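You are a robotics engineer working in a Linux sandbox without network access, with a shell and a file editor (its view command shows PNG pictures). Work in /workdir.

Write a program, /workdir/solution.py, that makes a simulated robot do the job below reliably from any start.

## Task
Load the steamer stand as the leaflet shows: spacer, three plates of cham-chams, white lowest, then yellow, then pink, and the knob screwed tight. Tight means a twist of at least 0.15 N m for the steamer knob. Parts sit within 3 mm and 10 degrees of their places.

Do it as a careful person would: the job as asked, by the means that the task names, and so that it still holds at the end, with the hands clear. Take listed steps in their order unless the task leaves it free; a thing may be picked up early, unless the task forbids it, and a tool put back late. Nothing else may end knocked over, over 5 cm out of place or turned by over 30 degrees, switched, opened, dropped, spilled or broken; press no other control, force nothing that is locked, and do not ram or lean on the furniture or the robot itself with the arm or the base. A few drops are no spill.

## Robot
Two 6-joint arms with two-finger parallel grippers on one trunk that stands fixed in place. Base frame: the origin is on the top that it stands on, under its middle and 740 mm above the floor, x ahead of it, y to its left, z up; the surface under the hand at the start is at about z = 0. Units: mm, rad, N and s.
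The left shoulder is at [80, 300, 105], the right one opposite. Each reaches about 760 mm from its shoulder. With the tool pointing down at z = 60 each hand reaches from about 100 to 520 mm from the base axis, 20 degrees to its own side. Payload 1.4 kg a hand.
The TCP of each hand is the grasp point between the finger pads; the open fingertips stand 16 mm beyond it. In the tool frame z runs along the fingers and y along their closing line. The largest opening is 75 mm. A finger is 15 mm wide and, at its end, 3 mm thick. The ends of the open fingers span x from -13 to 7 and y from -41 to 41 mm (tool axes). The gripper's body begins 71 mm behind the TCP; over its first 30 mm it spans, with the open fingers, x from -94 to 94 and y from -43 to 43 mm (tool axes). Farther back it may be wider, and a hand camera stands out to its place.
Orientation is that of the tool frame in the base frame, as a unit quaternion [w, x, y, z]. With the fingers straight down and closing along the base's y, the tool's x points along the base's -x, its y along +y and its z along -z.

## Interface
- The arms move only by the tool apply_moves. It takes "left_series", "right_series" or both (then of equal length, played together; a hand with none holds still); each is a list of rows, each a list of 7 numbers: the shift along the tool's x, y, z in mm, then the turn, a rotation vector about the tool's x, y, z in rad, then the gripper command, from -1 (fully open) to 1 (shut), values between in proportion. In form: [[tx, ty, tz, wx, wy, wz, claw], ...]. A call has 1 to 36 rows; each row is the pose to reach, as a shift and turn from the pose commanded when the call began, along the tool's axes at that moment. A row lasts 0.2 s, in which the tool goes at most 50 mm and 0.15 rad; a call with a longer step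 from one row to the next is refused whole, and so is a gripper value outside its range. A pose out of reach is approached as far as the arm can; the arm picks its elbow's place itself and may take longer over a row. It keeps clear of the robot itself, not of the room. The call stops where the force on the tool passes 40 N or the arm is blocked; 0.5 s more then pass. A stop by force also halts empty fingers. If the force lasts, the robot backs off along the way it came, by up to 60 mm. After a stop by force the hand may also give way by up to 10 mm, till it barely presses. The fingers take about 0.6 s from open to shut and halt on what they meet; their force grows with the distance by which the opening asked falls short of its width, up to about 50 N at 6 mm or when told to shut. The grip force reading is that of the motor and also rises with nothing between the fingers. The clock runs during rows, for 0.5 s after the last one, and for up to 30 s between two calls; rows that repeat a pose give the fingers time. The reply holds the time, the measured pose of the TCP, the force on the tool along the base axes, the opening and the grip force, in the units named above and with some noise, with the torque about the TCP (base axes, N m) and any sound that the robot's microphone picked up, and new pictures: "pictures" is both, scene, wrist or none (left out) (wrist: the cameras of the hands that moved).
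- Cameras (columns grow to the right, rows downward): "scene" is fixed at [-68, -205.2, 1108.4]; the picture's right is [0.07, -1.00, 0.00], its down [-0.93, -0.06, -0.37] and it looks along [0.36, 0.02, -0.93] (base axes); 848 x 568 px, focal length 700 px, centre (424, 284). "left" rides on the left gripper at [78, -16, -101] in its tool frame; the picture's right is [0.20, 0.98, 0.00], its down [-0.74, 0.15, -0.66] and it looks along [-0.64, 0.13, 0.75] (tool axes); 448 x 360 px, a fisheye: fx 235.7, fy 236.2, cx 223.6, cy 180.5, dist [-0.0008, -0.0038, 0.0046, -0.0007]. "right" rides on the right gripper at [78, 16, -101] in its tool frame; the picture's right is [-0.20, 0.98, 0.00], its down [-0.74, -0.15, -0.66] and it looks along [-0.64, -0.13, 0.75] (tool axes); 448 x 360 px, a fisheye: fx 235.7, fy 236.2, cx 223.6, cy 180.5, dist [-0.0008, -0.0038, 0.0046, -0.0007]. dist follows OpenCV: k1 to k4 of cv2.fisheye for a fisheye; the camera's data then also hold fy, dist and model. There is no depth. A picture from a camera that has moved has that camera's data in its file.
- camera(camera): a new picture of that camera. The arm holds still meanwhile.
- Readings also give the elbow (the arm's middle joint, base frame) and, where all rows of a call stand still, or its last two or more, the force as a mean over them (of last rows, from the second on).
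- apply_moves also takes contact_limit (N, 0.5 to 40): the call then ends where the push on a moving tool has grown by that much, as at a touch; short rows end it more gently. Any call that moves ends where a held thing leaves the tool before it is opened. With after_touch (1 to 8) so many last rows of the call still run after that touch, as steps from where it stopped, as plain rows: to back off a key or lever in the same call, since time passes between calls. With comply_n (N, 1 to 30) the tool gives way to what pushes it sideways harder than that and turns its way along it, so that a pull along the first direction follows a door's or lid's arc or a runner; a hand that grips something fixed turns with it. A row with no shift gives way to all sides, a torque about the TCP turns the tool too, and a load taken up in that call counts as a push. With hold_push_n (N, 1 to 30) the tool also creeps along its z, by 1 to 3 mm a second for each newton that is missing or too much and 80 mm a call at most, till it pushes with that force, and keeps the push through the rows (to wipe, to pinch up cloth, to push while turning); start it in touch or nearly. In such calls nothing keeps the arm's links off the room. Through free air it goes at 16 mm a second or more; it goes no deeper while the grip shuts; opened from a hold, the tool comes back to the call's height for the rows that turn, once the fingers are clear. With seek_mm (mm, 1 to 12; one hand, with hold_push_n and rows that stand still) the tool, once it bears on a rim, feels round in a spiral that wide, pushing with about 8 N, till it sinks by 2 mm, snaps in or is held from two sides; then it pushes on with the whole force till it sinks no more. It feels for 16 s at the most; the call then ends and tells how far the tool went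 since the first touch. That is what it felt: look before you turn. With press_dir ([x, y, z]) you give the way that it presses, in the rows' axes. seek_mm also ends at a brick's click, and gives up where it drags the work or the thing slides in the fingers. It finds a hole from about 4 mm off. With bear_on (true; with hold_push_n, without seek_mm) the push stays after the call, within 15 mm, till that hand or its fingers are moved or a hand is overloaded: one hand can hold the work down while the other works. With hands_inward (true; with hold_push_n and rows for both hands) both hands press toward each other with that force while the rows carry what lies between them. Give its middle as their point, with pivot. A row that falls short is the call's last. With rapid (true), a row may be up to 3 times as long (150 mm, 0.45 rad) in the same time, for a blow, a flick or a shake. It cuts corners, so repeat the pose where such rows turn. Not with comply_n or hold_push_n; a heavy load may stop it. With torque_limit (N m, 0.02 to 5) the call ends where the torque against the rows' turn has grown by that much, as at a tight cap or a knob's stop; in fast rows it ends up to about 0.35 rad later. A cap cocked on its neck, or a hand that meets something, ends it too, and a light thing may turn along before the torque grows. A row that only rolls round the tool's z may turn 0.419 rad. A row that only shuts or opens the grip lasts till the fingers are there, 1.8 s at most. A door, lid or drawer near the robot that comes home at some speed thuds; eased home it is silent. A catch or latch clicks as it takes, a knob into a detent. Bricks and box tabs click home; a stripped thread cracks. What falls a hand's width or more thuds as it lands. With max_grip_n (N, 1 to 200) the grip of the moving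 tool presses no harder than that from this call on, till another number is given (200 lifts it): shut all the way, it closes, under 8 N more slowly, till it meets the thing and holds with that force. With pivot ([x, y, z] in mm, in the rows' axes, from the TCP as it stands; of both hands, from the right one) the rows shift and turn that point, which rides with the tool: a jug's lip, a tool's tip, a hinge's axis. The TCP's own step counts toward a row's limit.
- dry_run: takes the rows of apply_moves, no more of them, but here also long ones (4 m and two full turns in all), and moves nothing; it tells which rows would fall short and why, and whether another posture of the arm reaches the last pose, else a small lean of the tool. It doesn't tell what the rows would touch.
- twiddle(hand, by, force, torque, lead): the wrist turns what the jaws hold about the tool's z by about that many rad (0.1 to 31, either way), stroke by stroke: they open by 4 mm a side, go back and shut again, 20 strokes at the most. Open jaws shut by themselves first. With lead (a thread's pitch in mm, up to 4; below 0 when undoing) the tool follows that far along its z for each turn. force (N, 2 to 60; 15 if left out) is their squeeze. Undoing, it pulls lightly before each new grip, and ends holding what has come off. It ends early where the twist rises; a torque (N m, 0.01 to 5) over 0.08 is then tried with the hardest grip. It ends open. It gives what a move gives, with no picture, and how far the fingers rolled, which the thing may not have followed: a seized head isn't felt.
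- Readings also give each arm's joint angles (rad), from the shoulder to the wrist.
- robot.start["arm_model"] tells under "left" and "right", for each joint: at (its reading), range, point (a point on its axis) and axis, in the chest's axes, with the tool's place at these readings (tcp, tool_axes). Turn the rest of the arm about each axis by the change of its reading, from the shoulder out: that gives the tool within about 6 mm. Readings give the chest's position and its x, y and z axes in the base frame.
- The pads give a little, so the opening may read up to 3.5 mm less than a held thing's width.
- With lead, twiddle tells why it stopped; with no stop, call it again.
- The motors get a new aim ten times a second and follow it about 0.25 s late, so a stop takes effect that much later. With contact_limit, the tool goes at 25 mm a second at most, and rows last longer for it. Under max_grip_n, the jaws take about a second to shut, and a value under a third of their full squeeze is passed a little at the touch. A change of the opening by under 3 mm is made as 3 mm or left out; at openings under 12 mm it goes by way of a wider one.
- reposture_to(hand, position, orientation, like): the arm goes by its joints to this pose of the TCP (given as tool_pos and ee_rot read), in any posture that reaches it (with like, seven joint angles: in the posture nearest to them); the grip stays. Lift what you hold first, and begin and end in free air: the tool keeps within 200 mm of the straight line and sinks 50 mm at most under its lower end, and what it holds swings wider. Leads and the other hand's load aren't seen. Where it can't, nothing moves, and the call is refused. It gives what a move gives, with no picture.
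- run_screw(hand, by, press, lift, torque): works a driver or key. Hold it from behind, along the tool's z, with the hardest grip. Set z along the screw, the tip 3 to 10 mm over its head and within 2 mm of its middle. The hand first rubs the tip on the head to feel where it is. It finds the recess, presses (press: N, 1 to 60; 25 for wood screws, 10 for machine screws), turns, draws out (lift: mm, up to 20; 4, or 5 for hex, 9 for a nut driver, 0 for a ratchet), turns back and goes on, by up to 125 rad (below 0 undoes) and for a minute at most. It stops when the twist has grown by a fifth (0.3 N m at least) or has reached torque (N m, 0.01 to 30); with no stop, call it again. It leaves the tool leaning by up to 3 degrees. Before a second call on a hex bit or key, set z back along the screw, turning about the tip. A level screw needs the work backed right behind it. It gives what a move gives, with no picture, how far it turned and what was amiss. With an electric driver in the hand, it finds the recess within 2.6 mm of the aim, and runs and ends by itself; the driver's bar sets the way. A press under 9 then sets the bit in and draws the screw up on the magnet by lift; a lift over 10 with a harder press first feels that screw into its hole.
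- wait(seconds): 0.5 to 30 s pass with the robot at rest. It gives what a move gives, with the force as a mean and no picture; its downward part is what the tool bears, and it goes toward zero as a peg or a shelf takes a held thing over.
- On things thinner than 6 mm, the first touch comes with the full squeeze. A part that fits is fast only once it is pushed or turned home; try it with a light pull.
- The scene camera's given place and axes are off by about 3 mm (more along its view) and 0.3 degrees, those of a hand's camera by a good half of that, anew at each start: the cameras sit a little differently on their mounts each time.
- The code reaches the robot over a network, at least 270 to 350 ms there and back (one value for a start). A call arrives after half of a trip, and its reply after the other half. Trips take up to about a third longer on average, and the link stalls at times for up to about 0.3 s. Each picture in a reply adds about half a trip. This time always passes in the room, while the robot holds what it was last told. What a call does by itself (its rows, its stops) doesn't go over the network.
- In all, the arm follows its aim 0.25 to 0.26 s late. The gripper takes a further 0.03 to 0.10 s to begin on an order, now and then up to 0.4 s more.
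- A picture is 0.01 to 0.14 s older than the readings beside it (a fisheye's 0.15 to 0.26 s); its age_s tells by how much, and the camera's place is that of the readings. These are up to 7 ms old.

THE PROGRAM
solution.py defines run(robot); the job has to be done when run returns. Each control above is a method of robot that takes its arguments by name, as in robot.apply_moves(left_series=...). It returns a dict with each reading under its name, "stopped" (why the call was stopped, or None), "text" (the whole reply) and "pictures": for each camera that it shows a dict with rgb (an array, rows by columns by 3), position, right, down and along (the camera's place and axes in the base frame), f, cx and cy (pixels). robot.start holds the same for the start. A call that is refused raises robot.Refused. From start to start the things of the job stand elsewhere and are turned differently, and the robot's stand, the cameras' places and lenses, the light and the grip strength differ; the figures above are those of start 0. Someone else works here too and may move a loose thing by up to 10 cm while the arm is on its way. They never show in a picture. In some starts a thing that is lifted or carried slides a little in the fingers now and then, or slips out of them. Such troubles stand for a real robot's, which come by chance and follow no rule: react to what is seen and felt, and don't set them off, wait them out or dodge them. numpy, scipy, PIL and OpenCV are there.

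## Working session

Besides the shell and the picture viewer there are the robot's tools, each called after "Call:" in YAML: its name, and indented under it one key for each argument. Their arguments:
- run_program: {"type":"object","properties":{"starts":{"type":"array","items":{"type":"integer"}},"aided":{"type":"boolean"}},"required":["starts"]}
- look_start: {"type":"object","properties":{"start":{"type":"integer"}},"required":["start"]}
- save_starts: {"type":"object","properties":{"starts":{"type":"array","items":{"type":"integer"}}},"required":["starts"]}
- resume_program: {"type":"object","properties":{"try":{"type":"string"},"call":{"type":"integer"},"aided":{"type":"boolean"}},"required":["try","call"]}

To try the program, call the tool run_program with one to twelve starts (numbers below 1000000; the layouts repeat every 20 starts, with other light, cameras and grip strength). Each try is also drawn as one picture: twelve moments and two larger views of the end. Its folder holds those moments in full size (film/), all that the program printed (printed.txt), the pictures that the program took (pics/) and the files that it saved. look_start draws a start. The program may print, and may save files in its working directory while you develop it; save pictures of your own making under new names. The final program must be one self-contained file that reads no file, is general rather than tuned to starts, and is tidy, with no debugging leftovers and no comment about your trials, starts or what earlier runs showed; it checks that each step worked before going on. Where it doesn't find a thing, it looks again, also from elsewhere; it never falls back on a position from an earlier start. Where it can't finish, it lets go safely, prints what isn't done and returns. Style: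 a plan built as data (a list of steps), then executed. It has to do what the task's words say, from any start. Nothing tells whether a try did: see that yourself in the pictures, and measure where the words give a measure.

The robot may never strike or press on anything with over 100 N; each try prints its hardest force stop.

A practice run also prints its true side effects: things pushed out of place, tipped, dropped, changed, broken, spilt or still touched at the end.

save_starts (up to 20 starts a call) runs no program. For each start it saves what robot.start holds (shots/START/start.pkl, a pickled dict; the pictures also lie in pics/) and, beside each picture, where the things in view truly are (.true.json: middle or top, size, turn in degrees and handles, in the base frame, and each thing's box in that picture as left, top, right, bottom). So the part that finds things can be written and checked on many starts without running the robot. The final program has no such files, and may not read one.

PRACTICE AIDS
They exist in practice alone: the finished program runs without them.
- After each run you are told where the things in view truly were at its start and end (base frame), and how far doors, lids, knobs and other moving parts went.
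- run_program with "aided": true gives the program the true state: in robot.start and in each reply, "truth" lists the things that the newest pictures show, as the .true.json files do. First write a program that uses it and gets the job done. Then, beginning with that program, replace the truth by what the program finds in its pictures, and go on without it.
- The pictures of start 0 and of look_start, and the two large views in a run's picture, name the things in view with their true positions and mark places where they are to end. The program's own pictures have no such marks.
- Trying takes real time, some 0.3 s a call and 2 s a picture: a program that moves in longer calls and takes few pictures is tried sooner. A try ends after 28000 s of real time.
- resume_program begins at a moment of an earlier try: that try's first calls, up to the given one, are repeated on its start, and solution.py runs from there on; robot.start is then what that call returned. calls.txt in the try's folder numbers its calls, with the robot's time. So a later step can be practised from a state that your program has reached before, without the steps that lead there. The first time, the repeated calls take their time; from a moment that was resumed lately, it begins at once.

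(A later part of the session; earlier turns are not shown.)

View /workdir/dev/v/a.png

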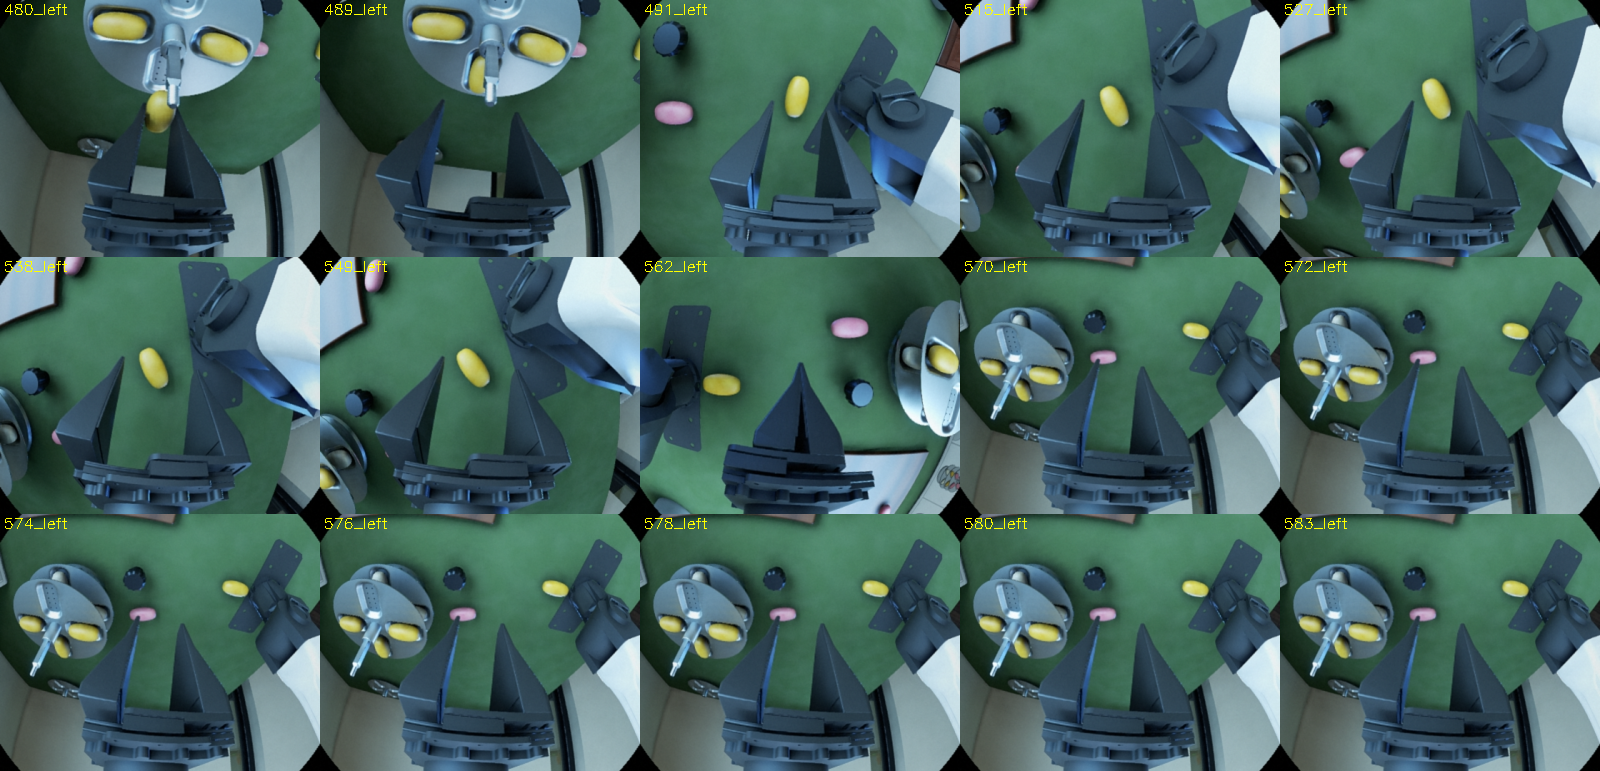

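```bash
cd /workdir/dev; cat src/f_find.py src/g_survey.py src/z_run.py
```

```text
# ---------------------------------------------------------------- finding things and keeping track of them

COLOURS = ("white", "yellow", "pink")
WANTED = {("stand", None): 1, ("plate", None): 3, ("spacer", None): 1, ("knob", None): 1} | {
    ("sweet", colour): 4 for colour in COLOURS}
DISCS = {"plate": (PLATE_RIM, PLATE_TOP), "stand": BASE_FACE}


def disc(radius):
    n = int(radius)
    return (np.hypot(*np.mgrid[-n:n + 1, -n:n + 1]) <= radius).astype("uint8")


class TopView:
    """A picture redrawn on a level at some height."""

    CELL = 3.0

    def __init__(self, view, height):
        steps = np.arange(-450, 451, self.CELL)
        self.view, self.spots = view, grid(steps, steps, [height]).reshape(len(steps), -1, 3) + view.at * (1, 1, 0)
        self.uv, seen = view.overhead(self.spots, 28)
        self.seen = seen.astype("float32")

    def mean(self, image, inner, outer):
        """Round each spot, the image's mean between two radii, and the share of that ring which shows."""
        ring = disc(outer / self.CELL).astype("float32")
        ring *= np.hypot(*(np.indices(ring.shape) - len(ring) // 2)) >= inner / self.CELL
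        total, shown = (cv2.filter2D(layer, -1, ring / ring.sum(), borderType=cv2.BORDER_CONSTANT)
                        for layer in (self.view.pick(image, self.uv) * self.seen, self.seen))
        return total / np.maximum(shown, 1e-3), shown

    def blobs(self, image, inner, ring, shown, least):
        """Spots round which the image is higher within `inner` than on the ring, the plainest first."""
        (within, shown_within), (around, shown_around) = self.mean(image, 0, inner), self.mean(image, *ring)
        score = (within - around) * (shown_within > shown) * (shown_around > 0.7 * shown)
        peaks = (score > least) & (score == ndimage.maximum_filter(score, int(2 * ring[0] / self.CELL)))
        return self.spots[peaks][np.argsort(-score[peaks])]


def likely_spots(view, kind):
    """Where the picture may show a thing of that kind."""
    if kind in DISCS:
        radius = DISCS[kind][0]
        return TopView(view, 9).blobs(1 - view.table, radius - 7, (radius + 8, radius + 18), 0.55, 0.55)[:4]
    if kind == "sweet":
        return TopView(view, 14).blobs(view.logs[..., 0], 9, (26, 34), 0.8, 0.2)[:20]
    return TopView(view, 14).blobs(1 - view.table, 7, (30, 38), 0.8, 0.35)[:10]


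def fit_lying(view, thing, doubt):
    """A resting cham-cham, tried in each way that it can lie; the picture votes on them."""
    if thing.plate:
        return fit_on_plate(view, thing.T, loose(doubt, 2, 0.2, 0.3), thing.plate.T)
    if thing.askew:
        return fit_sweet(view, thing.T, loose(doubt, 2, 0.3, 0.3))
    T, fits = thing.T, {}
    for k in np.argsort(-thing.votes, kind="stable")[:1 if thing.votes.max() - np.sort(thing.votes)[-2] > 40 else 4]:
        middle = view.on_level(view.project(T[:3, 3]), thing.bed + ROLL_HEIGHTS[k])
        guess = pose(middle, spin(2, yaw_of(T)) @ spin(0, ROLLS[k]))
        if fit := fit_sweet(view, guess, loose(2, 1, 0.02, 0.2) if fits else loose(doubt, 1, 0.02, 0.3)):
            fits[k], T = fit, fit.T
    if not fits:
        return None
    best = max(fits.values(), key=lambda fit: fit.score)
    if best.score > 28 and thing.votes.max() - np.sort(thing.votes)[-2] <= 40:
        thing.votes += [max(fits[k].score - best.score, -20) if k in fits else -20 for k in range(len(ROLLS))]
    best.T = upright(best.at, yaw_of(best.T))
    return best


class Eyes:
    """Keeps the room up to date with what the hands' cameras show."""

    def __init__(self, room):
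        self.room, self.calibration = room, Calibration(room.arms)
        self.practice = dict.fromkeys(room.arms, 0)
        self.sought, self.hunches, self.gone, self.anywhere = list(DISCS), [], [], False

    def doubt(self, arm):
        """How far from its known place a thing may show in this arm's pictures."""
        return 7 + 40 / (1 + self.practice[arm])**1.5

    def missing(self):
        return [wanted for wanted, count in WANTED.items()
                if len(self.room.all(*wanted)) < count and wanted[0] in self.sought]

    def expects(self, view, point, kind, colour=None):
        """Whether such a thing is missing, or a cham-cham that the picture didn't show may have been moved there."""
        return any(kind == wanted[0] and colour in (None, wanted[1]) for wanted in self.missing()) or (
            kind == "sweet" and self.anywhere and norm(view.at - point) < 330
            and any(gap(thing.at, point) < 120 and thing not in view.seen for thing in self.room.loose(kind, colour)))

    def forget(self, thing):
        """It will be sought again, first round where it was."""
        if thing in self.room.things:
            self.room.things.remove(thing)
            self.gone.append(thing)

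    def look(self, arm):
        view = arm.look()
        self.follow(view, self.room.things)
        self.discover(view)
        if self.anywhere and any(kind == "sweet" for kind, _ in self.missing()):
            self.discover_on_plates(view)
        self.push_wall(view)
        return view

    def refresh(self, view):
        self.calibration.solve()
        view.update()
        self.room.update()

    def sightings_of(self, mark):
        return [sighting for sighting in self.calibration.sightings if sighting.mark is mark]

    def follow(self, view, things):
        """Measure anew those of the things that the picture should show, and forget any that has gone."""
        top = self.room.top
        for thing in [t for t in things if t is top or (t.mark and not (top and t.kind == "stand"))]:
            far, large = norm(view.at - thing.at), thing.kind in DISCS
            known = len(self.sightings_of(thing.mark))
            if far > (300 if thing is top else 460 if large else 380 if known < 6 else 230):
                continue
            points = thing.parts()[0]
            clear = view.without([t for t in self.room.things if t is not thing], points.mean(0))
            uv, shown = clear.overhead(points, 18)
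            if shown.mean() < (0.4 if large else 0.7):
                continue
            if fit := self.measure(clear, thing, self.doubt(view.arm) + (15 if large else 4) * (known == 1)):
                self.record(view, thing, fit)
            elif thing.mark and far < 330 and shown.mean() > 0.85 and not (self.anywhere and thing.kind == "stand"):
                if view.pick(view.table, uv.mean(0) + 0.7 * (uv - uv.mean(0))).mean() > (0.3 if large else 0.9):
                    self.forget(thing)
        self.refresh(view)
        if top in view.seen:
            self.follow_in_pockets(view)

    def follow_in_pockets(self, view):
        """Measure the cham-chams in the top plate against that plate."""
        room, frame = self.room, view.place(self.room.top) @ inverse(self.room.top.seat)
        for thing in [thing for thing in room.stacked("sweet") if thing.at[2] > room.top.at[2]]:
            guess, clear = frame @ thing.seat, view.without([t for t in room.things if t is not thing], thing.at)
            if norm(view.at - thing.at) < 280 and clear.overhead(carry(guess, CLOUDS["sweet"]), 30)[1].mean() > 0.7:
                if fit := fit_on_plate(clear, guess, loose(4, 0.4, 0.03, 0.2), view.place(room.top)):
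                    thing.seats.append(inverse(frame) @ fit.T)
                    x, y, turn = np.median([[*seat[:2, 3], wrap(yaw_of(seat) - yaw_of(thing.seat))] for seat in thing.seats[-5:]], 0)
                    room.stack(thing, upright((x, y, thing.seat[2, 3]), yaw_of(thing.seat) + turn))

    @staticmethod
    def measure(view, thing, doubt):
        if thing.kind == "sweet":
            return fit_lying(view, thing, doubt)
        stray = loose(doubt, doubt, doubt / 400 + 0.02 * thing.stacked) if thing.kind in DISCS else loose(doubt, 1, 0.02)
        return FITS[thing.kind](view, thing.T, stray)

    def record(self, view, thing, fit):
        """Pass a sighting on to the calibration. Of a small thing only the direction counts."""
        owner, height, spread, T = thing, 0.0, fit.spread.copy(), fit.T
        far, sight = norm(fit.at - view.at), unit(fit.at - view.at)
        off = norm(np.cross(fit.at - thing.at, sight))
        moved = off > 4 + far / 80
        if thing.stacked:
            owner, height = self.room.one("stand"), thing.seat[2, 3]
            if abs(fit.at[2] - height) > 2 + self.doubt(view.arm) / 4:
                return
            turn = wrap(yaw_of(T) - yaw_of(thing.T), QUARTER)
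            turn *= abs(turn) > 2 * math.sqrt(spread[5, 5])
            T, moved = T @ upright((0, 0, 0), yaw_of(thing.T) + turn - yaw_of(T)), off > 1 + far / 250 or abs(turn) > rad(1)
            spread = np.diag(np.r_[spread.diagonal()[:3] + (0.1, 0.1, 0.3), 1, 1, min(spread[5, 5], 1) + rad(0.3)**2])
        elif thing.kind not in DISCS:
            spread = np.diag([*[(0.4 + far / 300)**2] * 3, 9, 9, spread[5, 5] + (far / 5000)**2])
            spread[:3, :3] += 900 * np.outer(sight, sight)
        if moved and self.doubt(view.arm) < 10 and len(self.sightings_of(owner.mark)) > (not thing.stacked):
            owner.mark = Landmark(T if thing.stacked else pose(fit.at, owner.T[:3, :3]), owner.mark.height, owner.mark.doubt)
        if thing.kind == "sweet" and not thing.plate:
            thing.hues.append(hue_of(view, T))
            thing.colour = colour_of(thing.hues)
        view.seen[thing] = inverse(view.T) @ T
        thing.plain_sights += fit.plain
        self.calibration.add(view, owner.mark, T, spread, height, math.pi if thing.kind == "sweet" else QUARTER)
        self.practice[view.arm] += thing.kind in DISCS

    def discover(self, view):
        """Look for what is missing or has been moved. What isn't plain enough is kept as a hunch."""
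        room, doubt, missing = self.room, self.doubt(view.arm), {kind for kind, _ in self.missing()}
        for kind in ("plate", "stand", "sweet", "spacer", "knob"):
            if kind not in missing and not (kind == "sweet" and self.anywhere):
                continue
            large, clear = kind in DISCS, view.without(room.things)
            for spot in likely_spots(clear, kind):
                if norm(view.at - spot) > (520 if large else 440) or not (
                        self.may_lie_at(kind, spot) and self.expects(view, spot, kind)):
                    continue
                bed = BOARD_TOP * (room.off_board(spot) < 0)
                middle = view.on_level(view.project(spot), bed + (9 if large else 10 if kind == "sweet" else 15))
                guess = upright([*middle[:2], bed + 10 * (kind == "sweet")])
                fit = FITS[kind](view if large else clear, guess,
                                 loose(doubt, doubt, doubt / 400) if large else loose(7, 2, 0.03))
                if kind == "sweet" and not (fit and fit.plain):
                    leaning = fit_sweet(clear, guess, loose(7, 3, 0.3))
                    fit = leaning if leaning and leaning.met["outline"] >= 42 else fit
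                if not fit or abs(fit.at[2] - guess[2, 3]) > doubt or not self.may_lie_at(kind, fit.at):
                    continue
                if fit.plain:
                    self.adopt(view, kind, fit, guess[2, 3])
                elif kind in missing:
                    self.hunches.append(Thing(kind, fit.T))

    def discover_on_plates(self, view):
        """A cham-cham that was dropped or badly laid may lie on a plate."""
        clear = view.without(self.room.all("sweet"))
        for plate in [thing for thing in view.seen if thing.kind == "plate" and norm(view.at - thing.at) < 300]:
            for spot in TopView(clear, plate.at[2] + 18).blobs(view.warm, 9, (20, 28), 0.7, 0.25)[:8]:
                if 15 < gap(spot, plate.at) < PLATE_RIM and all(t.distance(spot) > 4 for t in self.room.all("sweet")):
                    fit = fit_on_plate(clear, upright(spot), loose(7, 3, 0.1), plate.T)
                    if fit and fit.share > 0.7:
                        self.adopt(view, "sweet", fit, fit.at[2], plate)

    def find_stack(self, views):
        """Seek the stand all round where it was. Plates that do not show on it count as lost."""
        room, stand = self.room, self.room.one("stand")
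        for target in sorted(room.stacked("plate"), key=lambda plate: -plate.at[2]) + [stand]:
            for view, shift in ((view, shift) for view in views for shift in grid(*[(0, -50, 50, -100, 100)] * 2, [0])):
                fit = FITS[target.kind](view, shifted(target.T, shift), loose(27, 3, 0.02))
                if fit and fit.plain and abs(fit.at[2] - target.at[2]) < 8:
                    room.things = [t for t in room.things if not (t.stacked and t.at[2] > target.at[2] + 30)]
                    return room.move_stand(fit.T)

    def adopt(self, view, kind, fit, height, plate=None):
        thing = Thing(kind, fit.T, colour_of([hue_of(view, fit.T)]) if kind == "sweet" else None)
        if self.expects(view, fit.at, kind, thing.colour):
            self.room.put(thing, upright([*fit.at[:2], height], yaw_of(fit.T)), plate)
            self.room.things.append(thing)
            self.room.found_at += [fit.at] * (not plate)
            self.record(view, thing, fit)
            self.refresh(view)

    def may_lie_at(self, kind, point):
        """Whether the place is within reach and free of everything that is known."""
        room, point, size = self.room, point * (1, 1, 0), DISCS[kind][0] - 25 if kind in DISCS else 4
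        return (min(gap(point, foot) for foot in FOOT.values()) < 780 and point[0] > 0
                and all(t.distance(point + 8 * UP) > size for t in room.things if t.kind != "board" and t.at[2] < 30)
                and (kind in DISCS or (room.to_cards[room.cells(point)] > 0 and room.heights[room.cells(point)] < 25
                                       and all(gap(point, stand.at) < 600 for stand in room.all("stand")))))

    def push_wall(self, view):
        """The wall on the left stands beyond the plates, and beyond all green that joins on to the known table."""
        edges = [self.room.left_wall] + [plate.at[1] + PLATE_RIM + 12 for plate in self.room.loose("plate")]
        if view.at[1] > self.room.left_wall - 400:
            top = TopView(view, 0)
            share, shown = top.mean(view.table, 0, 20)
            bare, y = (share > 0.9) & (shown > 0.9), top.spots[..., 1]
            joined = ndimage.binary_propagation(bare & (y < self.room.left_wall - 40), mask=bare)
            edges += list(y[joined] + 18 - 1.5 * self.doubt(view.arm))
        self.room.left_wall = max(edges)

    def chart(self, views):
        """Map what isn't bare table: the board, the upright cards and the low clutter."""
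        room, cell, x = self.room, Room.CELL, Room.SPOTS[..., 0]
        votes, bare = np.zeros((2, *x.shape))
        for view in views:
            view.update()
            uv, shown = view.without(room.things + self.gone).overhead(Room.SPOTS)
            votes, bare = votes + shown, bare + shown * view.pick(view.table, uv)
        covered = bare < 0.35 * votes
        room.things = [thing for thing in room.things if thing.kind != "board"]
        if (T := board_on(np.where(votes > 0, covered, 0.5))) is not None:
            room.things.append(Thing("board", T))
        covered &= (room.off_board(Room.SPOTS) > 10) & (Room.SPOTS[..., 1] < room.left_wall)
        cards = ndimage.binary_opening(covered & (x > Room.FAR), disc(20 / cell))
        room.to_cards = cell * (ndimage.distance_transform_edt(~cards) - ndimage.distance_transform_edt(cards))
        if not cards.any():
            room.to_cards = Room.FAR - x
        clutter = np.zeros(x.shape, "uint8")
        low = ndimage.binary_opening(covered & (x > 110) & (x <= Room.FAR), disc(1)).astype("uint8")
        for contour in cv2.findContours(low, cv2.RETR_EXTERNAL, cv2.CHAIN_APPROX_SIMPLE)[0]:
            if cv2.contourArea(cv2.convexHull(contour)) * cell**2 > 5000:
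                cv2.fillConvexPoly(clutter, cv2.convexHull(contour), 1)
        room.heights = clutter * np.minimum(8 + cell * ndimage.distance_transform_edt(clutter), Room.CLUTTER)


def board_on(covered):
    """The pose of the square board on a map of the table, if there is one."""
    covered, tries = blur(covered.astype("float32"), 1.0), []
    (inner, _), (outer, _) = (square(BOARD_HALF + d, 0, 15, 0.9) for d in (-4, 8))

    def score(T):
        within, around = (ndimage.map_coordinates(covered, np.moveaxis(
            (carry(T, ring) - Room.SPOTS[0, 0])[..., :2] / Room.CELL, -1, 0), order=1) for ring in (inner, outer))
        return (within - around).mean(-1)

    filled = ndimage.uniform_filter(covered, int(1.8 * BOARD_HALF / Room.CELL))[::2, ::2] > 0.8
    places = Room.SPOTS[::2, ::2][filled & (Room.SPOTS[::2, ::2, 0] < Room.FAR)]
    if not len(places):
        return None
    tries = [upright(places, yaw) for yaw in QUARTER_TURNS[::8]]
    best = max((T[score(T).argmax()] for T in tries), key=score)
    x, y, yaw = grid(np.arange(-6, 7), np.arange(-6, 7), rad(np.arange(-3, 3.1, 0.5))).T
    near = upright(best[:3, 3] + np.c_[x, y, 0 * x], yaw_of(best) + yaw)
    return near[score(near).argmax()] if score(near).max() > 0.5 else None


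# ---------------------------------------------------------------- looking round

def bearing(arm, point):
    return math.atan2(point[1] - FOOT[arm.side][1], point[0] - FOOT[arm.side][0])


def vantages(arm, point, distances, skip=()):
    """Clear poses that show `point` past the fingertips: also their joints, lines of sight and how good they are."""
    heading, tilt, distance = grid(rad(np.arange(-105, 106, 15)), rad(np.arange(-10, 51, 10)), distances).T
    axes, eye = hand_axes(heading + bearing(arm, point), tilt), arm.eye[:3, 3]
    sight = axes @ unit(80 * UP - eye)
    T = pose(point - sight * distance[:, None] - axes @ eye, axes)
    q = arm.reach(T)
    line = point - (sight * distance[:, None])[:, None] * np.linspace(0.2, 0.9, 24)[:, None]
    past = np.min([t.distance(line).min(1) for t in arm.room.things if t not in (*skip, arm.held)] + [0 * distance + 25], 0)
    good = (arm.leeway(q) > 0.02) & (arm.travel_clearance(q) > TRAVEL_GAP + 4) & (sight[:, 2] < -0.45) & (past > 8)
    worth = past / 25 - distance / 500 - 3 * np.maximum(sight[:, 2] + 0.7, 0)
    return T[good], q[good], sight[good], worth[good]


def lookouts(arm):
    """Clear poses all over the arm's side of the table, and their joints."""
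    swing, out, heading, tilt, height = grid(rad(np.arange(-100, 101, 20)), (190, 270, 350, 420),
                                             rad([-90, -45, 0, 45, 90]), rad([8, 20, 32]), (150, 205)).T
    T = pose(FOOT[arm.side] * (1, 1, 0) + out[:, None] * flat(swing) + np.outer(height, UP),
             hand_axes(swing + heading, tilt))
    q = arm.reach(T)
    good = (arm.leeway(q) > 0.02) & (arm.travel_clearance(q) > TRAVEL_GAP + 5)
    return T[good], q[good]


def coverage(arm, T, spots):
    """How well the camera shows each spot on the table, from 0 to 1, with the tool at T."""
    rays = carry(inverse(T), spots) - arm.eye[:3, 3]
    distance, height = norm(rays, axis=-1), (T @ arm.eye)[..., 2, 3:]
    ahead, aside = np.arctan2(-rays[..., 0], rays[..., 2]), np.abs(rays[..., 1]) / distance
    return np.clip((480 - distance) / 120, 0, 1) * (ahead > 0.03) * (ahead < 0.66) * (aside < 0.66) * (
        height > 0.55 * distance)


class Scout:
    """Takes the hands' cameras to where there is something to see."""

    SPOTS = grid(np.arange(50, 640, 25), np.arange(-750, 900, 25), [0])

    def __init__(self, room, eyes):
        self.room, self.eyes, self.tried, self.views = room, eyes, [], []

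    @property
    def arms(self):
        """The arms that have been calibrated; both while neither is."""
        return [arm for arm in self.room.arms if self.eyes.practice[arm] >= 2] or self.room.arms

    def use(self, arm):
        for other in self.room.arms:
            if other is not arm:
                other.park()

    def look_from(self, arm, T):
        self.use(arm)
        arm.travel(T)
        return self.eyes.look(arm)

    def sweep(self, arms, interest, done, laps):
        """Look from one place after another, each the best for the spots not yet seen, until done()."""
        visited, views = [], []
        for _ in range(laps):
            unseen = interest * (np.min([gap(self.SPOTS, FOOT[arm.side]) for arm in arms], 0) < 720)
            while not done():
                if closer := self.follow_hunch(arms):
                    views += closer
                    continue
                offers = []
                for arm in arms:
                    T, q = lookouts(arm)
                    gain = coverage(arm, T, self.SPOTS) @ (unseen * (self.SPOTS[:, 1] < self.room.left_wall + 300))
                    for earlier in visited:
                        gain *= norm(difference(T, earlier) * (1, 1, 1, 100, 100, 100), axis=1) > 75
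                    worth = gain * (gain > 5) / (900 + norm((q - arm.q) * JOINT_REACH, axis=1) + 1200 * arm.parked)
                    offers += [(worth.max(), arm, T[worth.argmax()])] if worth.any() else []
                if not offers:
                    break
                _, arm, T = max(offers, key=lambda offer: offer[0])
                visited.append(T)
                try:
                    views.append(self.look_from(arm, T))
                    unseen = unseen * (1 - coverage(arm, T, self.SPOTS))
                except Setback:
                    continue
        return views

    def follow_hunch(self, arms):
        """Take a closer look at something that may be a missing thing."""
        while self.eyes.hunches:
            hunch = self.eyes.hunches.pop(0)
            if (any(kind == hunch.kind for kind, _ in self.eyes.missing()) and self.eyes.may_lie_at(hunch.kind, hunch.at)
                    and all(gap(hunch.at, at) > 40 for at in self.tried)):
                self.tried.append(hunch.at)
                for arm in sorted(arms, key=lambda arm: gap(hunch.at, FOOT[arm.side]) + 200 * arm.parked):
                    if views := self.tour(arm, hunch.at * (1, 1, 0) + 12 * UP, 1):
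                        return views
        return []

    def tour(self, arm, point, count, skip=(), distances=(200, 250, 300, 360), liking=None, until=None):
        """Look at a point from as many directions, as different as the arm can make them."""
        T, q, sight, worth = vantages(arm, point, distances, skip)
        worth, novelty, views = worth + (liking(sight) if liking else 0), np.full(len(T), 9.0), []
        for _ in range(min(count, len(T))):
            k = (worth + novelty - norm((q - arm.q) * JOINT_REACH, axis=1) / 3000).argmax()
            novelty = np.minimum(novelty, norm(sight - sight[k], axis=1) + 0.15 * norm(q - q[k], axis=1))
            try:
                views.append(self.look_from(arm, T[k]))
            except Setback:
                worth[k] = -99
            if until and views and until(views[-1]):
                break
        return views

    def find_discs(self):
        """Find the stand and the plates from high up."""
        self.views += self.sweep(self.room.arms, self.interest(), lambda: not self.eyes.missing(), 3)
        self.require_all()
        self.room.heights = np.minimum(self.room.heights, Room.CLUTTER)

    def calibrate(self):
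        """Let each arm look at the nearest of them from all sides."""
        for arm in self.room.arms:
            self.find_discs()
            near = sorted(self.room.things, key=lambda thing: gap(thing.at, FOOT[arm.side]))
            for thing, count in zip(near, (2, 2) if gap(near[1].at, FOOT[arm.side]) < 600 else (3,)):
                self.views += self.tour(arm, thing.at, count, [thing])

    def find_small_things(self):
        """Look over the table round the stand, map it, and find everything else in those pictures."""
        self.find_discs()
        eyes, stand = self.eyes, self.room.one("stand")
        near = (gap(self.SPOTS, stand.at) < 500) & (self.SPOTS[:, 1] < stand.at[1] + 250)
        self.views += self.sweep(self.arms, 1.0 * near, lambda: False, 1)
        self.find_discs()
        views, eyes.sought = [view for view in self.views if view.arm in self.arms], list(FITS)
        eyes.chart(views)
        for view in views[::-1]:
            view.update()
            eyes.discover(view)
        for view in views:
            view.update()
            eyes.follow(view, [thing for thing in self.room.loose() if thing.kind != "plate" and thing not in view.seen])
        eyes.chart(views)
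        self.search()

    def interest(self):
        """How much each spot is worth a look: most round where something was last seen."""
        last = [gap(self.SPOTS, thing.at) < 150 for thing in self.eyes.gone[-2:]]
        return 0.3 + 3.0 * np.any(last, 0) if last else np.ones(len(self.SPOTS))

    def search(self):
        """Find whatever is missing. One sighting is not trusted alone."""
        for _ in range(8):
            self.tried = []
            if self.eyes.missing():
                self.sweep(self.arms, self.interest(), lambda: not self.eyes.missing(), 3)
            doubtful = [thing for thing in self.room.loose() if thing.plain_sights < 2 and thing.kind not in DISCS]
            if not [thing for thing in doubtful if not self.confirm(thing)]:
                break
        self.require_all()

    def confirm(self, thing):
        """Look closely at a thing, and forget it unless it shows plainly."""
        views = []
        for arm in sorted(self.arms, key=lambda arm: gap(thing.at, FOOT[arm.side]) + 150 * arm.parked):
            if thing.plain_sights < 2 and thing in self.room.things and len(views) < 3:
                views += self.tour(arm, thing.at, 3, [thing], (170, 210, 260, 320),
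                                   until=lambda view: thing.plain_sights >= 2 or thing not in self.room.things)
        if thing.plain_sights < 2 and sum(thing in view.seen for view in views) < 2:
            self.eyes.forget(thing)
        thing.plain_sights = 2
        return thing in self.room.things

    def require_all(self):
        if missing := self.eyes.missing():
            raise Stuck("cannot find the " + ", ".join(str(Thing(kind, None, colour)) for kind, colour in missing))

    def make_sure_of_roll(self, thing):
        """Look at a cham-cham from the sides, from where its likeliest two rolls differ most in width."""
        def liking(sight):
            across = unit(np.cross(sight, thing.T[:3, 0])) @ thing.T[:3, :3]
            first, second = ((across @ spin(0, roll) @ CLOUDS["sweet"].T).max(1) for roll in ROLLS[np.argsort(-thing.votes)[:2]])
            return 0.6 * np.abs(first - second) - 1.5 * (sight @ thing.T[:3, 0])**2

        roll = thing.roll
        for turn in range(3):
            if thing.askew or thing.roll_is_sure or thing not in self.room.things:
                break
            arms = sorted(self.arms, key=lambda arm: gap(thing.at, FOOT[arm.side]) + 150 * arm.parked)
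            self.tour(arms[turn // 2 % len(arms)], thing.at, 1, [thing], (160, 200, 250), liking)
        return thing.roll != roll or thing.askew or thing not in self.room.things


# ---------------------------------------------------------------- the plan

Step = namedtuple("Step", "what action arguments")
ATTEMPTS = 25

PLAN = [Step("find the parts", Job.survey, ()),
        Step("put the spacer on the stand", Job.thread, ("spacer", 1)),
        Step("clear the space round the stand", Job.make_room, ())]
for level, colour in enumerate(COLOURS, 1):
    PLAN += [Step(f"put plate {level} on the stand", Job.thread, ("plate", level)),
             Step(f"lay the {colour} cham-chams in it", Job.fill, (colour,))]
PLAN += [Step("set the knob on the stud", Job.start_knob, ()),
         Step("screw the knob tight", Job.screw, ()),
         Step("take the hands away", Job.clear_hands, ())]


def perform(job, step, setbacks):
    for attempt in range(ATTEMPTS):
        try:
            if attempt:
                job.recover()
            return step.action(job, *step.arguments)
        except setbacks as setback:
            print(f"{step.what}: {setback}")
    raise Stuck("too many setbacks")


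def run(robot):
    room = Room()
    room.arms = [Arm(robot, side, room) for side in FOOT]
    job, setbacks = Job(room, Eyes(room)), (Setback, robot.Refused, np.linalg.LinAlgError)
    for done, step in enumerate(PLAN):
        try:
            perform(job, step, setbacks)
        except Stuck as stuck:
            for action in (job.get_clear, job.clear_hands):
                with contextlib.suppress(Stuck, *setbacks):
                    action()
            print(f"Giving up ({stuck}). Not done:", "; ".join(step.what for step in PLAN[done:]))
            return
    print("Done.")
```

```bash
cd /workdir/dev; cat src/d_view.py; cat d1.py dbg.py d5.py | head -150
```

```text
# ---------------------------------------------------------------- pictures

FINGER = np.array([(8, -1, 17), (-8, -1, 17), (8, 4, 17), (9, 7, -5), (9, 30, -50), (9, 0, -55),
                   (-90, 1, -48), (-90, 30, -48)], float)


def blur(image, sigma):
    return cv2.GaussianBlur(image, (0, 0), sigma)


@functools.lru_cache(maxsize=2)
def layers_of(view):
    """The images in which features are sought. They are large, so only those of the latest pictures are kept."""
    rgb = view.lens["rgb"].astype("float32")
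    soft, smooth, bright = blur(rgb, 0.6), np.log(blur(rgb, 1.0) + 6), np.log(rgb.mean(2) + 8)
    logs = np.log(soft + 10)
    green = smooth[..., 1] - np.maximum(smooth[..., 0], (smooth[..., 0] + smooth[..., 2]) / 2)
    greens = green[(view.free > 0) & (green > 0.22)]
    return {"soft": soft, "logs": logs, "green": green, "tints": np.dstack([logs[..., 1], 2 * green]),
            "table": np.clip((green - 0.42 * (np.median(greens) if greens.size else 0.4)) / 0.1 + 0.5, 0, 1),
            "warm": np.where(soft[..., 0] < 248, logs @ np.float32([3, -1, -2]), -1.2),
            "specks": blur(bright, 1.8) - blur(bright, 0.8), "rough": np.hypot(*np.gradient(blur(bright, 0.8)))}


def layer(name):
    return property(lambda view: layers_of(view.whole)[name])


class View:
    """A picture from a hand's camera, and where it was taken from."""

    soft, logs, green, tints = map(layer, ("soft", "logs", "green", "tints"))
    table, warm, specks, rough = map(layer, ("table", "warm", "specks", "rough"))

    def __init__(self, picture, arm):
        self.lens, self.arm, self.state, self.whole, self.seen = picture, arm, arm.state, self, {}
        self.update()
        self.free = self.past_the_robot(arm.opening)

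    def update(self):
        """Take up the newest calibration."""
        self.tool = chain(self.arm.foot, self.arm.joints(*self.state)[0])[0]
        self.T = self.tool @ self.arm.eye
        self.at = self.T[:3, 3]

    def place(self, thing):
        """Where this picture showed the thing; None if it didn't."""
        return self.T @ self.seen[thing] if thing in self.seen else None

    def past_the_robot(self, opening):
        """A mask of the pixels in which no part of the robot stands."""
        rows, columns = np.indices(self.lens["rgb"].shape[:2])
        free = (np.hypot(columns - self.lens["cx"], rows - self.lens["cy"]) < 245).astype("uint8")
        parts = [(FINGER + (0, opening / 2, 0)) * (1, sign, 1) for sign in (1, -1)]
        parts.append(grid((-90, 9), (-opening / 2 - 32, opening / 2 + 32), (-46, -140)))
        share = np.linspace(0, 1, 8)[:, None, None, None]
        for part in parts:
            self.hide(free, carry(self.tool, (part[:, None] * share + part * (1 - share)).reshape(-1, 3)))
        for foot in (*FOOT.values(), np.zeros(3)):
            self.hide(free, turned((42, 0), (42, 70), (42, 140)) + foot * (1, 1, 0))
        return cv2.erode(free, np.ones((5, 5), "uint8"), borderValue=0)

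    def hide(self, mask, points):
        ahead = unit(points - self.at) @ self.T[:3, 2] > 0.1
        if ahead.sum() > 2:
            cv2.fillConvexPoly(mask, cv2.convexHull(np.round(self.project(points[ahead])).astype("int32")), 0)

    def without(self, things, before=None):
        """The same view with the things masked out, or only those parts that may hide the point `before`."""
        view = copy.copy(self)
        view.free = self.free.copy()
        for part in (part for thing in things for part in thing.parts()):
            middle = part.mean(0)
            if before is None or part[:, 2].min() > before[2] or (
                    part[:, 2].max() > before[2] and gap(middle, self.at) < gap(before, self.at)):
                self.hide(view.free, part + 1.5 * unit(part - middle))
        return view

    def unmasked(self):
        view = copy.copy(self)
        view.free = np.ones_like(self.free)
        return view

    def bend(self, angle):
        k, square = self.lens["dist"], angle**2
        return 1 + square * (k[0] + square * (k[1] + square * (k[2] + square * k[3])))

    def project(self, points):
        X, lens = (points - self.at) @ self.T[:3, :3], self.lens
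        out = np.hypot(X[..., 0], X[..., 1]) + 1e-9
        angle = np.minimum(np.arctan2(out, X[..., 2]), 1.5)
        return (lens["cx"], lens["cy"]) + X[..., :2] * (angle * self.bend(angle) / out)[..., None] * (lens["f"], lens["fy"])

    def rays(self, uv):
        lens = self.lens
        offset = (uv - (lens["cx"], lens["cy"])) / (lens["f"], lens["fy"])
        angle = norm(offset, axis=-1, keepdims=True)
        angle = angle / self.bend(angle)
        return np.concatenate([unit(offset) * np.sin(angle), np.cos(angle)], -1) @ self.T[:3, :3].T

    def on_level(self, uv, height):
        rays = self.rays(uv)
        return self.at + rays * (height - self.at[2]) / np.minimum(rays[..., 2:], -1e-3)

    def pick(self, image, uv, order=1):
        if image.ndim == 3:
            return np.stack([self.pick(image[..., k], uv, order) for k in range(image.shape[2])], -1)
        return ndimage.map_coordinates(image, [uv[..., 1], uv[..., 0]], order=order, mode="nearest")

    def shows(self, uv):
        return self.pick(self.free, uv, 0) > 0

    def overhead(self, points, steepest=25):
        """The pixels of points on the table, and which of them show from at least that many degrees above."""
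        uv = self.project(points)
        return uv, self.shows(uv) & (unit(self.at - points)[..., 2] > math.sin(rad(steepest)))

    def across(self, points, along, outward):
        """The pixels of points on a contour, and its normals in the picture."""
        uv = self.project(points)
        normal = unit((self.project(points + 0.1 * along) - uv)[:, ::-1] * (1, -1))
        return uv, normal * np.sign(((self.project(points + 0.1 * outward) - uv) * normal).sum(1))[:, None]

    def edges(self, image, uv, normal, width, sign):
        """The steepest rise (sign 1), fall (-1) or change of colour (0) within `width` px along each normal."""
        steps = np.arange(-width - 1, width + 1.1, 0.5)
        profile = self.pick(image, uv[:, None] + normal[:, None] * steps[:, None])
        slope = profile[:, 3:-1] - profile[:, 1:-3]
        slope = sign * slope if sign else (slope * unit(profile[:, -1:] - profile[:, :1])).sum(2)
        best, row = slope[:, 1:-1].argmax(1) + 1, np.arange(len(uv))
        a, b, c = (slope[row, best + k] for k in (-1, 0, 1))
        found = uv + normal * (steps[best + 2] + 0.25 * np.clip((a - c) / np.minimum(a - 2 * b + c, -1e-9), -2, 2))[:, None]
        return found, b * ((b >= a) & (b >= c) & self.shows(found))

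    def spots(self, uv, width):
        """The darkest speck within `width` px of each pixel."""
        steps = np.arange(-width, width + 0.01, 0.125)
        around = grid(steps, steps)
        depth = self.pick(self.specks, uv[:, None] + around, 3)
        best = around[depth.argmax(1)]
        return uv + best, depth.max(1) * (np.abs(best).max(1) < width - 0.1) * self.shows(uv)


class Fit:
    """A pose fitted to features, each a point of the thing that should lie on a line in the picture."""

    def __init__(self, T, features, view, widths, guess, stray, swell=0.3, noise=0.5):
        """features(view, T, width) gives named groups of (points, normals, pixels, 1 on an outline else 0).
        The fit starts at T. `stray` is how far the guess may be off, `swell` how far outlines may (px)."""
        firmness, swell = np.diag(np.r_[stray, swell]**-2.0), 0.0
        for width in widths:
            groups = features(view, T, width)
            X, normal, uv = (np.concatenate([group[k] for group in groups.values()]) for k in range(3))
            names = np.concatenate([[name] * len(group[0]) for name, group in groups.items()])
            outer = np.concatenate([[group[3]] * len(group[0]) for group in groups.values()])
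            for _ in range(4):
                near = nudged(T, np.eye(7, 6, -1) * 1e-4)
                misses = ((view.project(carry(near, X)) - uv) * normal).sum(-1)
                miss, J = misses[0] + swell * outer, np.c_[(misses[1:] - misses[0]).T * 1e4, outer]
                weight = 1 / (1 + (miss / max(0.5, width / 4))**2) / noise**2
                spread = np.linalg.inv(J.T @ (weight[:, None] * J) + firmness)
                step = -spread @ (J.T @ (weight * miss) + firmness @ np.r_[off_guess(T, guess), swell])
                T, swell = nudged(T, step[:6]), swell + step[6]
        self.T, self.at, self.spread, self.plain = T, T[:3, 3], spread[:6, :6], False
        self.score = np.exp(-2 * miss**2).sum() - swell**2 * firmness[6, 6]
        self.met = {name: int((np.abs(miss[np.flatnonzero(names.astype(str) == name)]) < 0.8).sum()) for name in groups}

    def turn_within(self, angle):
        self.spread[5, 5] = angle**2
        return self


def off_guess(T, guess):
    """The shift and lean of T from the guess; its turn about its own axis is left to the features."""
    return np.r_[T[:3, 3] - guess[:3, 3], np.cross(guess[:3, 2], T[:3, 2])]


def fourfold(points):
    return np.vstack([points @ spin(2, k * QUARTER).T for k in range(4)])


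def level_edge(view, T, shape, image, width, sign, least, outline=0):
    """Features on an edge that runs level in the thing's own frame."""
    X, outward = shape
    uv, normal = view.across(carry(T, X), np.cross(UP, outward) @ T[:3, :3].T, outward @ T[:3, :3].T)
    found, strength = view.edges(image, uv, normal, width, sign)
    keep = strength > least
    return X[keep], normal[keep], found[keep], outline


def silhouette(view, T, cloud, count, image, width, least):
    """Features on the outline of a convex cloud."""
    X, uv, normal = outline(view, T, cloud, count)
    found, strength = view.edges(image, uv, normal, width, 0)
    keep = strength > least
    return X[keep], normal[keep], found[keep], 1


def loose(shift, height, lean, yaw=10.0):
    return np.array([shift, shift, height, lean, lean, yaw])


def outline(view, T, cloud, count):
    """Points on the silhouette of a convex cloud: in its own frame, as pixels, and the normals there."""
    uv = view.project(carry(T, cloud))
    ring = cv2.convexHull(uv.astype("float32"), returnPoints=False)[:, 0]
    ring = np.r_[ring, ring[0]]
    sides = np.diff(uv[ring], axis=0)
    run = np.r_[0, np.cumsum(norm(sides, axis=1))]
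    at = (np.arange(count) + 0.5) * run[-1] / count
    X = np.column_stack([np.interp(at, run, values) for values in cloud[ring].T])
    return X, view.project(carry(T, X)), unit(sides[np.searchsorted(run, at) - 1, ::-1] * (1, -1))
import sys,functools,builtins,io,traceback
RESUME=None; STOP=None; ONCE=[1]
LOG=open('log.txt','w')
def log(*a): builtins.print(*a,file=LOG,flush=True)
JOB=[]
def print(*a):
    builtins.print(*a); log('!!',JOB and stamp(JOB[0]),*a)
    if JOB: save(JOB[0],'fail%d.pkl'%JOB[0].room.arms[0].robot.n)
class Counting:
    def __init__(s,r,n=0): s.r=r; s.n=n; s.start=r.start; s.Refused=r.Refused; s.time=0
    def __getattr__(s,k):
        f=getattr(s.r,k)
        def g(**kw):
            s.n+=1; r=f(**kw); s.time=r.get('time',0)
            if r.get('stopped') or any(w in r['text'] for w in('sound','heard','out of reach')): log('   [%d]'%s.n,*[x[:260] for x in extra(r)])
            return r
        return g
def near_truth(a,thing,p=None):
    p=thing.at if p is None else p; c=[t for t in a.reply.get('truth',[]) if (t['name'] in KIND or 'cham' in t['name']) and from_truth(t).kind==thing.kind and from_truth(t).colour==thing.colour]
    if not c: return ''
    t=min(c,key=lambda t:norm(from_truth(t).at-p)); return 'TRUE %s y%d t%d'%(from_truth(t).at,t['yaw'],t.get('tilt',0))
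def describe(m):
    T=m.goal@m.grasp; P=m.thing.T@m.grasp; f=lambda T:'h%.0f t%.0f b%.0f'%(np.degrees(wrap(math.atan2(-T[0,1],T[1,1])-bearing(m.arm,T[:3,3]))),np.degrees(math.asin(-T[2,0])),np.degrees(math.asin(T[2,1])))
    return '%s %s%s at %s %s %s -> %s %s w%d cost %.1f%s'%(m.arm.side,m.thing,' askew'*bool(m.thing.askew),m.thing.at.round(),(m.thing.votes-m.thing.votes.max()).round() if m.thing.kind=='sweet' else '',f(P),m.goal[:3,3].round(),f(T),m.width,m.cost,' RELAY'*m.relay)
def hook(cls,name,before=None,after=None):
    f=getattr(cls,name)
    @functools.wraps(f)
    def g(s,*a,**k):
        x=before and before(s,*a); r=f(s,*a,**k); after and after(s,x,r,*a); return r
    setattr(cls,name,g)
def stamp(s): r=s.room.arms[0].robot; return '[%d v%d t%d]'%(r.n,len(VIEWS),r.time)
hook(Hands,'take',lambda s,m:log(stamp(s),'take',describe(m)),lambda s,x,r,m:log('   opening',m.arm.opening,m.arm.reply[m.arm.side+'_gripper_force']))
hook(Hands,'inspect',lambda s,a:a.hold.copy(),lambda s,h,r,a:log('   v%d in hand'%(len(VIEWS)-1),(difference(a.hold,h)*[1,1,1,57,57,57]).round(1),a.opening,'est',(a.T@a.hold)[:3,3].round(),near_truth(a,a.held)))
hook(Hands,'come_down',None,lambda s,x,r,a,T:log('   down',r.round(1)))
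hook(Hands,'put_aside',None,lambda s,x,r,m:log('   v%d put'%(len(VIEWS)-1),m.thing.at.round(1),m.thing.votes.round(),near_truth(m.arm,m.thing)))
hook(Hands,'carry_stand',lambda s,a,T,d:log(stamp(s),'carry stand',a.side,s.stand.at.round(),d.round()))
hook(Hands,'sight_stack',None,lambda s,x,r,a:log(stamp(s),'stack',s.stand.at.round(1),'y%.0f'%np.degrees(yaw_of(s.stand.T)),near_truth(a,s.room.top or s.stand)))
_h=Job.height
def _height(a): z=_h(a); log('   height %.1f yaw %.0f'%(z,np.degrees(yaw_of(a.T@a.hold)))); return z
Job.height=staticmethod(_height)
hook(Scout,'confirm',lambda s,t:log(stamp(s),'confirm',t,t.at.round()),lambda s,x,r,t:r or log('   refuted'))
hook(Hands,'tow',lambda s,p,a,T,d:log(stamp(s),'tow',p.at.round(),d.round()))
def _watch(s,x,r,a):
    k=s.room.one('knob'); left=np.degrees((k.seat[2,3]-s.room.next_seat)/PITCH+TIGHTENING_TURN)
    if left<400 or r[1]!=(k.seat[2,3]>157.5) and abs(k.seat[2,3]-157.5)>1.5: log('   v%d left %.0f pink %.0f'%(len(VIEWS)-1,left,np.degrees(r[0])),r[1],near_truth(a,s.room.top))
hook(Job,'watch_knob',None,_watch)
hook(Planner,'strokes',None,lambda s,x,r,k:log('   strokes',r[0].side,'tilt %.0f'%np.degrees(math.asin(-r[1][2,0])),np.degrees(r[2:]).round()))
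def save(job,name):
    R=job.room.arms[0].robot; keep_=[(a,a.reply,getattr(a,'cut_short',None)) for a in job.room.arms]; views=getattr(job,'views',[]); job.views=[]
    for a in job.room.arms: a.robot=None; a.reply={k:v for k,v in a.reply.items() if k!='pictures'}; a.cut_short=None
    try:
        with open(name,'wb') as f: Saver(f).dump(job)
    finally:
        job.views=views
        for a,r,c in keep_: a.robot,a.reply,a.cut_short=R,r,c
def pocket_truth(job,every):
    T=VIEWS[-1]['truth'] or []; P=[t for t in T if 'plate' in t['name'] and gap(t['centre'],job.stand.at)<30]
    for p in sorted(P,key=lambda t:-t['centre'][2])[:3 if every else 1]:
        F=inverse(from_truth(p).T); out=[]
        for t in T:
            if 'cham' in t['name'] and gap(t['centre'],p['centre'])<90 and abs(t['centre'][2]-p['centre'][2])<20:
                X=F@from_truth(t).T; k=gap(POCKETS[:,:3,3],X[:3,3]).argmin(); D=inverse(POCKETS[k])@X; bad='BAD'*bool(norm(D[:2,3])>2.7 or abs(wrap(t.get('tilt',0),180))>8)
                if every: out.append('%s%d:%d,%d%s'%(t['name'][0],k,*D[:2,3].round(),bad))
                else: log('   pocket',k,D[:3,3].round(1),'y%.0f t%d'%(np.degrees(wrap(yaw_of(D),math.pi)),t.get('tilt',0)),bad)
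        if every: log('   final',*out)
def run(robot):
    robot=Counting(robot); first=0
    if RESUME:
        folder,first,robot.n=RESUME[:3]; job=Loader(open('/workdir/runs/%s/%s.pkl'%(folder,'fail%d'%robot.n if RESUME[3:] else 'state%d'%first),'rb')).load()
        for a in job.room.arms: a.robot=robot
        for t in job.room.things: t.plain_sights=getattr(t,"plain_sights",2)
        job.room.found_at=getattr(job.room,'found_at',[t.at for t in job.room.things])
    else:
        room=Room(); room.arms=[Arm(robot,side,room) for side in FOOT]; job=Job(room,Eyes(room))
    JOB.append(job)
    for a in job.room.arms: a.barred=getattr(a,'barred',[])
    job.eyes.gone=getattr(job.eyes,"gone",[])
    try:
        if RESUME and RESUME[3:]: PLAN[first]=PLAN[first]._replace(action=(lambda f:lambda job,*a:(ONCE and ONCE.pop() and job.recover(),f(job,*a)))(PLAN[first].action))
        for k,step in list(enumerate(PLAN))[first:STOP]:
            log('==',k,stamp(job),step.what); save(job,'state%d.pkl'%k); perform(job,step,(Setback,robot.Refused))
            if 'lay' in step.what or 'screw' in step.what: pocket_truth(job,'screw' in step.what)
        log('== end',stamp(job),'cpu',round(time.process_time()),'MB',__import__('resource').getrusage(0).ru_maxrss>>10); save(job,'state%d.pkl'%(k+1))
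    except Stuck as e: print('STUCK',e)
    except Exception: print(traceback.format_exc()[-900:])
    finally: dump()
import pickle,time
np.set_printoptions(suppress=True,precision=2,linewidth=200)
VIEWS=[]; TAG=['']
def keep(v,tag,**kw):
    a=v.arm; VIEWS.append(dict(tag=tag,pic=v.lens,side=a.side,state=v.state,opening=a.opening,errors=a.errors.copy(),told_eye=a.told_eye,truth=a.reply.get('truth'),first=a.first_motors,time=a.reply['time'],
        held=a.held and (a.held.kind,a.held.colour,a.hold),things=[(t.kind,t.colour,t.T.copy(),t.seat) for t in a.room.things],**kw)); return v
_look=Arm.look
def _keeping(self):
    import sys; f=sys._getframe(1); names=[]
    while f and len(names)<2:
        if f.f_code.co_name not in ('look','look_from','tour','sweep','<lambda>','<listcomp>'): names.append(f.f_code.co_name)
        f=f.f_back
    return keep(_look(self),TAG[0] or '/'.join(names))
Arm.look=_keeping
def dump(): pickle.dump(VIEWS,open('views.pkl','wb'))
def extra(r): return [x for x in r['text'].split('\n') if not x.startswith(('left_','right_','chest','time','left joints','right joints','truth','pictures'))]
def say(a,tag,T=None):
    r=a.reply; print('%-10s'%tag,'t%.0f'%r['time'],'at',a.T[:3,3],'' if T is None else difference(a.T,T)*[1,1,1,57,57,57],'F',r.get(a.side+'_mean force',r[a.side+'_wrist_force']),'Tz',r[a.side+'_ft_torque'][2],'op',a.opening,r[a.side+'_gripper_force'],*extra(r))
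KIND={'steamer stand':('stand',84),'spacer sleeve':('spacer',12),'steamer plate':('plate',20),'steamer knob':('knob',16)}
def from_truth(t):
    k,h=KIND.get(t['name'],('sweet',0)); return Thing(k,upright(np.array(t['centre'])-h*UP,rad(t['yaw'])),t['name'].split()[0] if k=='sweet' else None)
def truth(a,name,near=None):
    return [(t['centre'],t['yaw'],t.get('tilt')) for t in a.reply.get('truth',[]) if name in t['name'] and (near is None or gap(t['centre'],near)<70)]
class Saver(pickle.Pickler):
    def persistent_id(s,o): return o.__name__ if isinstance(o,type) and globals().get(o.__name__) is o and o.__module__==Room.__module__ else None
class Loader(pickle.Unpickler):
    def persistent_load(s,n): return globals()[n]
def pockets(T):
    S=[t for t in T if 'plate' in t['name']]; out=[]
    for t in T:
        if 'cham' in t['name'] and S:
            p=min(S,key=lambda p:abs(p['centre'][2]-7-t['centre'][2])); F=inverse(from_truth(p).T)
            X=F@from_truth(t).T; k=gap(POCKETS[:,:3,3],X[:3,3]).argmin(); D=inverse(POCKETS[k])@X; out.append((t['name'][0],k,D[0,3],D[1,3]))
    return ' '.join('%s%d:%.0f,%.0f'%o[:4] for o in sorted(out) if o[0]!='w').replace('-0','0')
def status(a,tag=''):
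    r=a.reply; T=r['truth']; g=lambda n:' '.join('y%d/t%d'%(t['yaw'],t['tilt']) for t in T if n in t['name'])
    builtins.print(tag,'t%.0f'%r['time'],'h%.0f'%np.degrees(yaw_of(a.T)),'F',np.round(r[a.side+'_wrist_force']).astype(int).tolist(),'Tz',r[a.side+'_ft_torque'][2],'K',g('steamer knob'),'S',g('stand'),'P',g('plate'),pockets(T),'STOP'*bool(r['stopped']))
def restore(robot,folder,name):
    job=Loader(open('/workdir/runs/%s/%s.pkl'%(folder,name),'rb')).load(); robot=Counting(robot)
    for a in job.room.arms: a.robot=robot; a.note(robot.start); a.aim=a.read; a.swing=a.motors[0]
    return job
def tilts(a,tag=''):
    r=a.reply; T=r['truth']; S=[t for t in T if 'stand' in t['name']][0]
    builtins.print(tag,'t%.0f'%r['time'],'S%d'%S['yaw'],' '.join('%s%+d/%d'%(t['name'].split()[-1][0],wrap(t['yaw']-S['yaw'],90 if 'knob' not in t['name'] else 360),t['tilt']) for t in T if any(w in t['name'] for w in('plate','sleeve','steamer knob')) and gap(t['centre'],S['centre'])<10),'STOP'*bool(r['stopped']))
```

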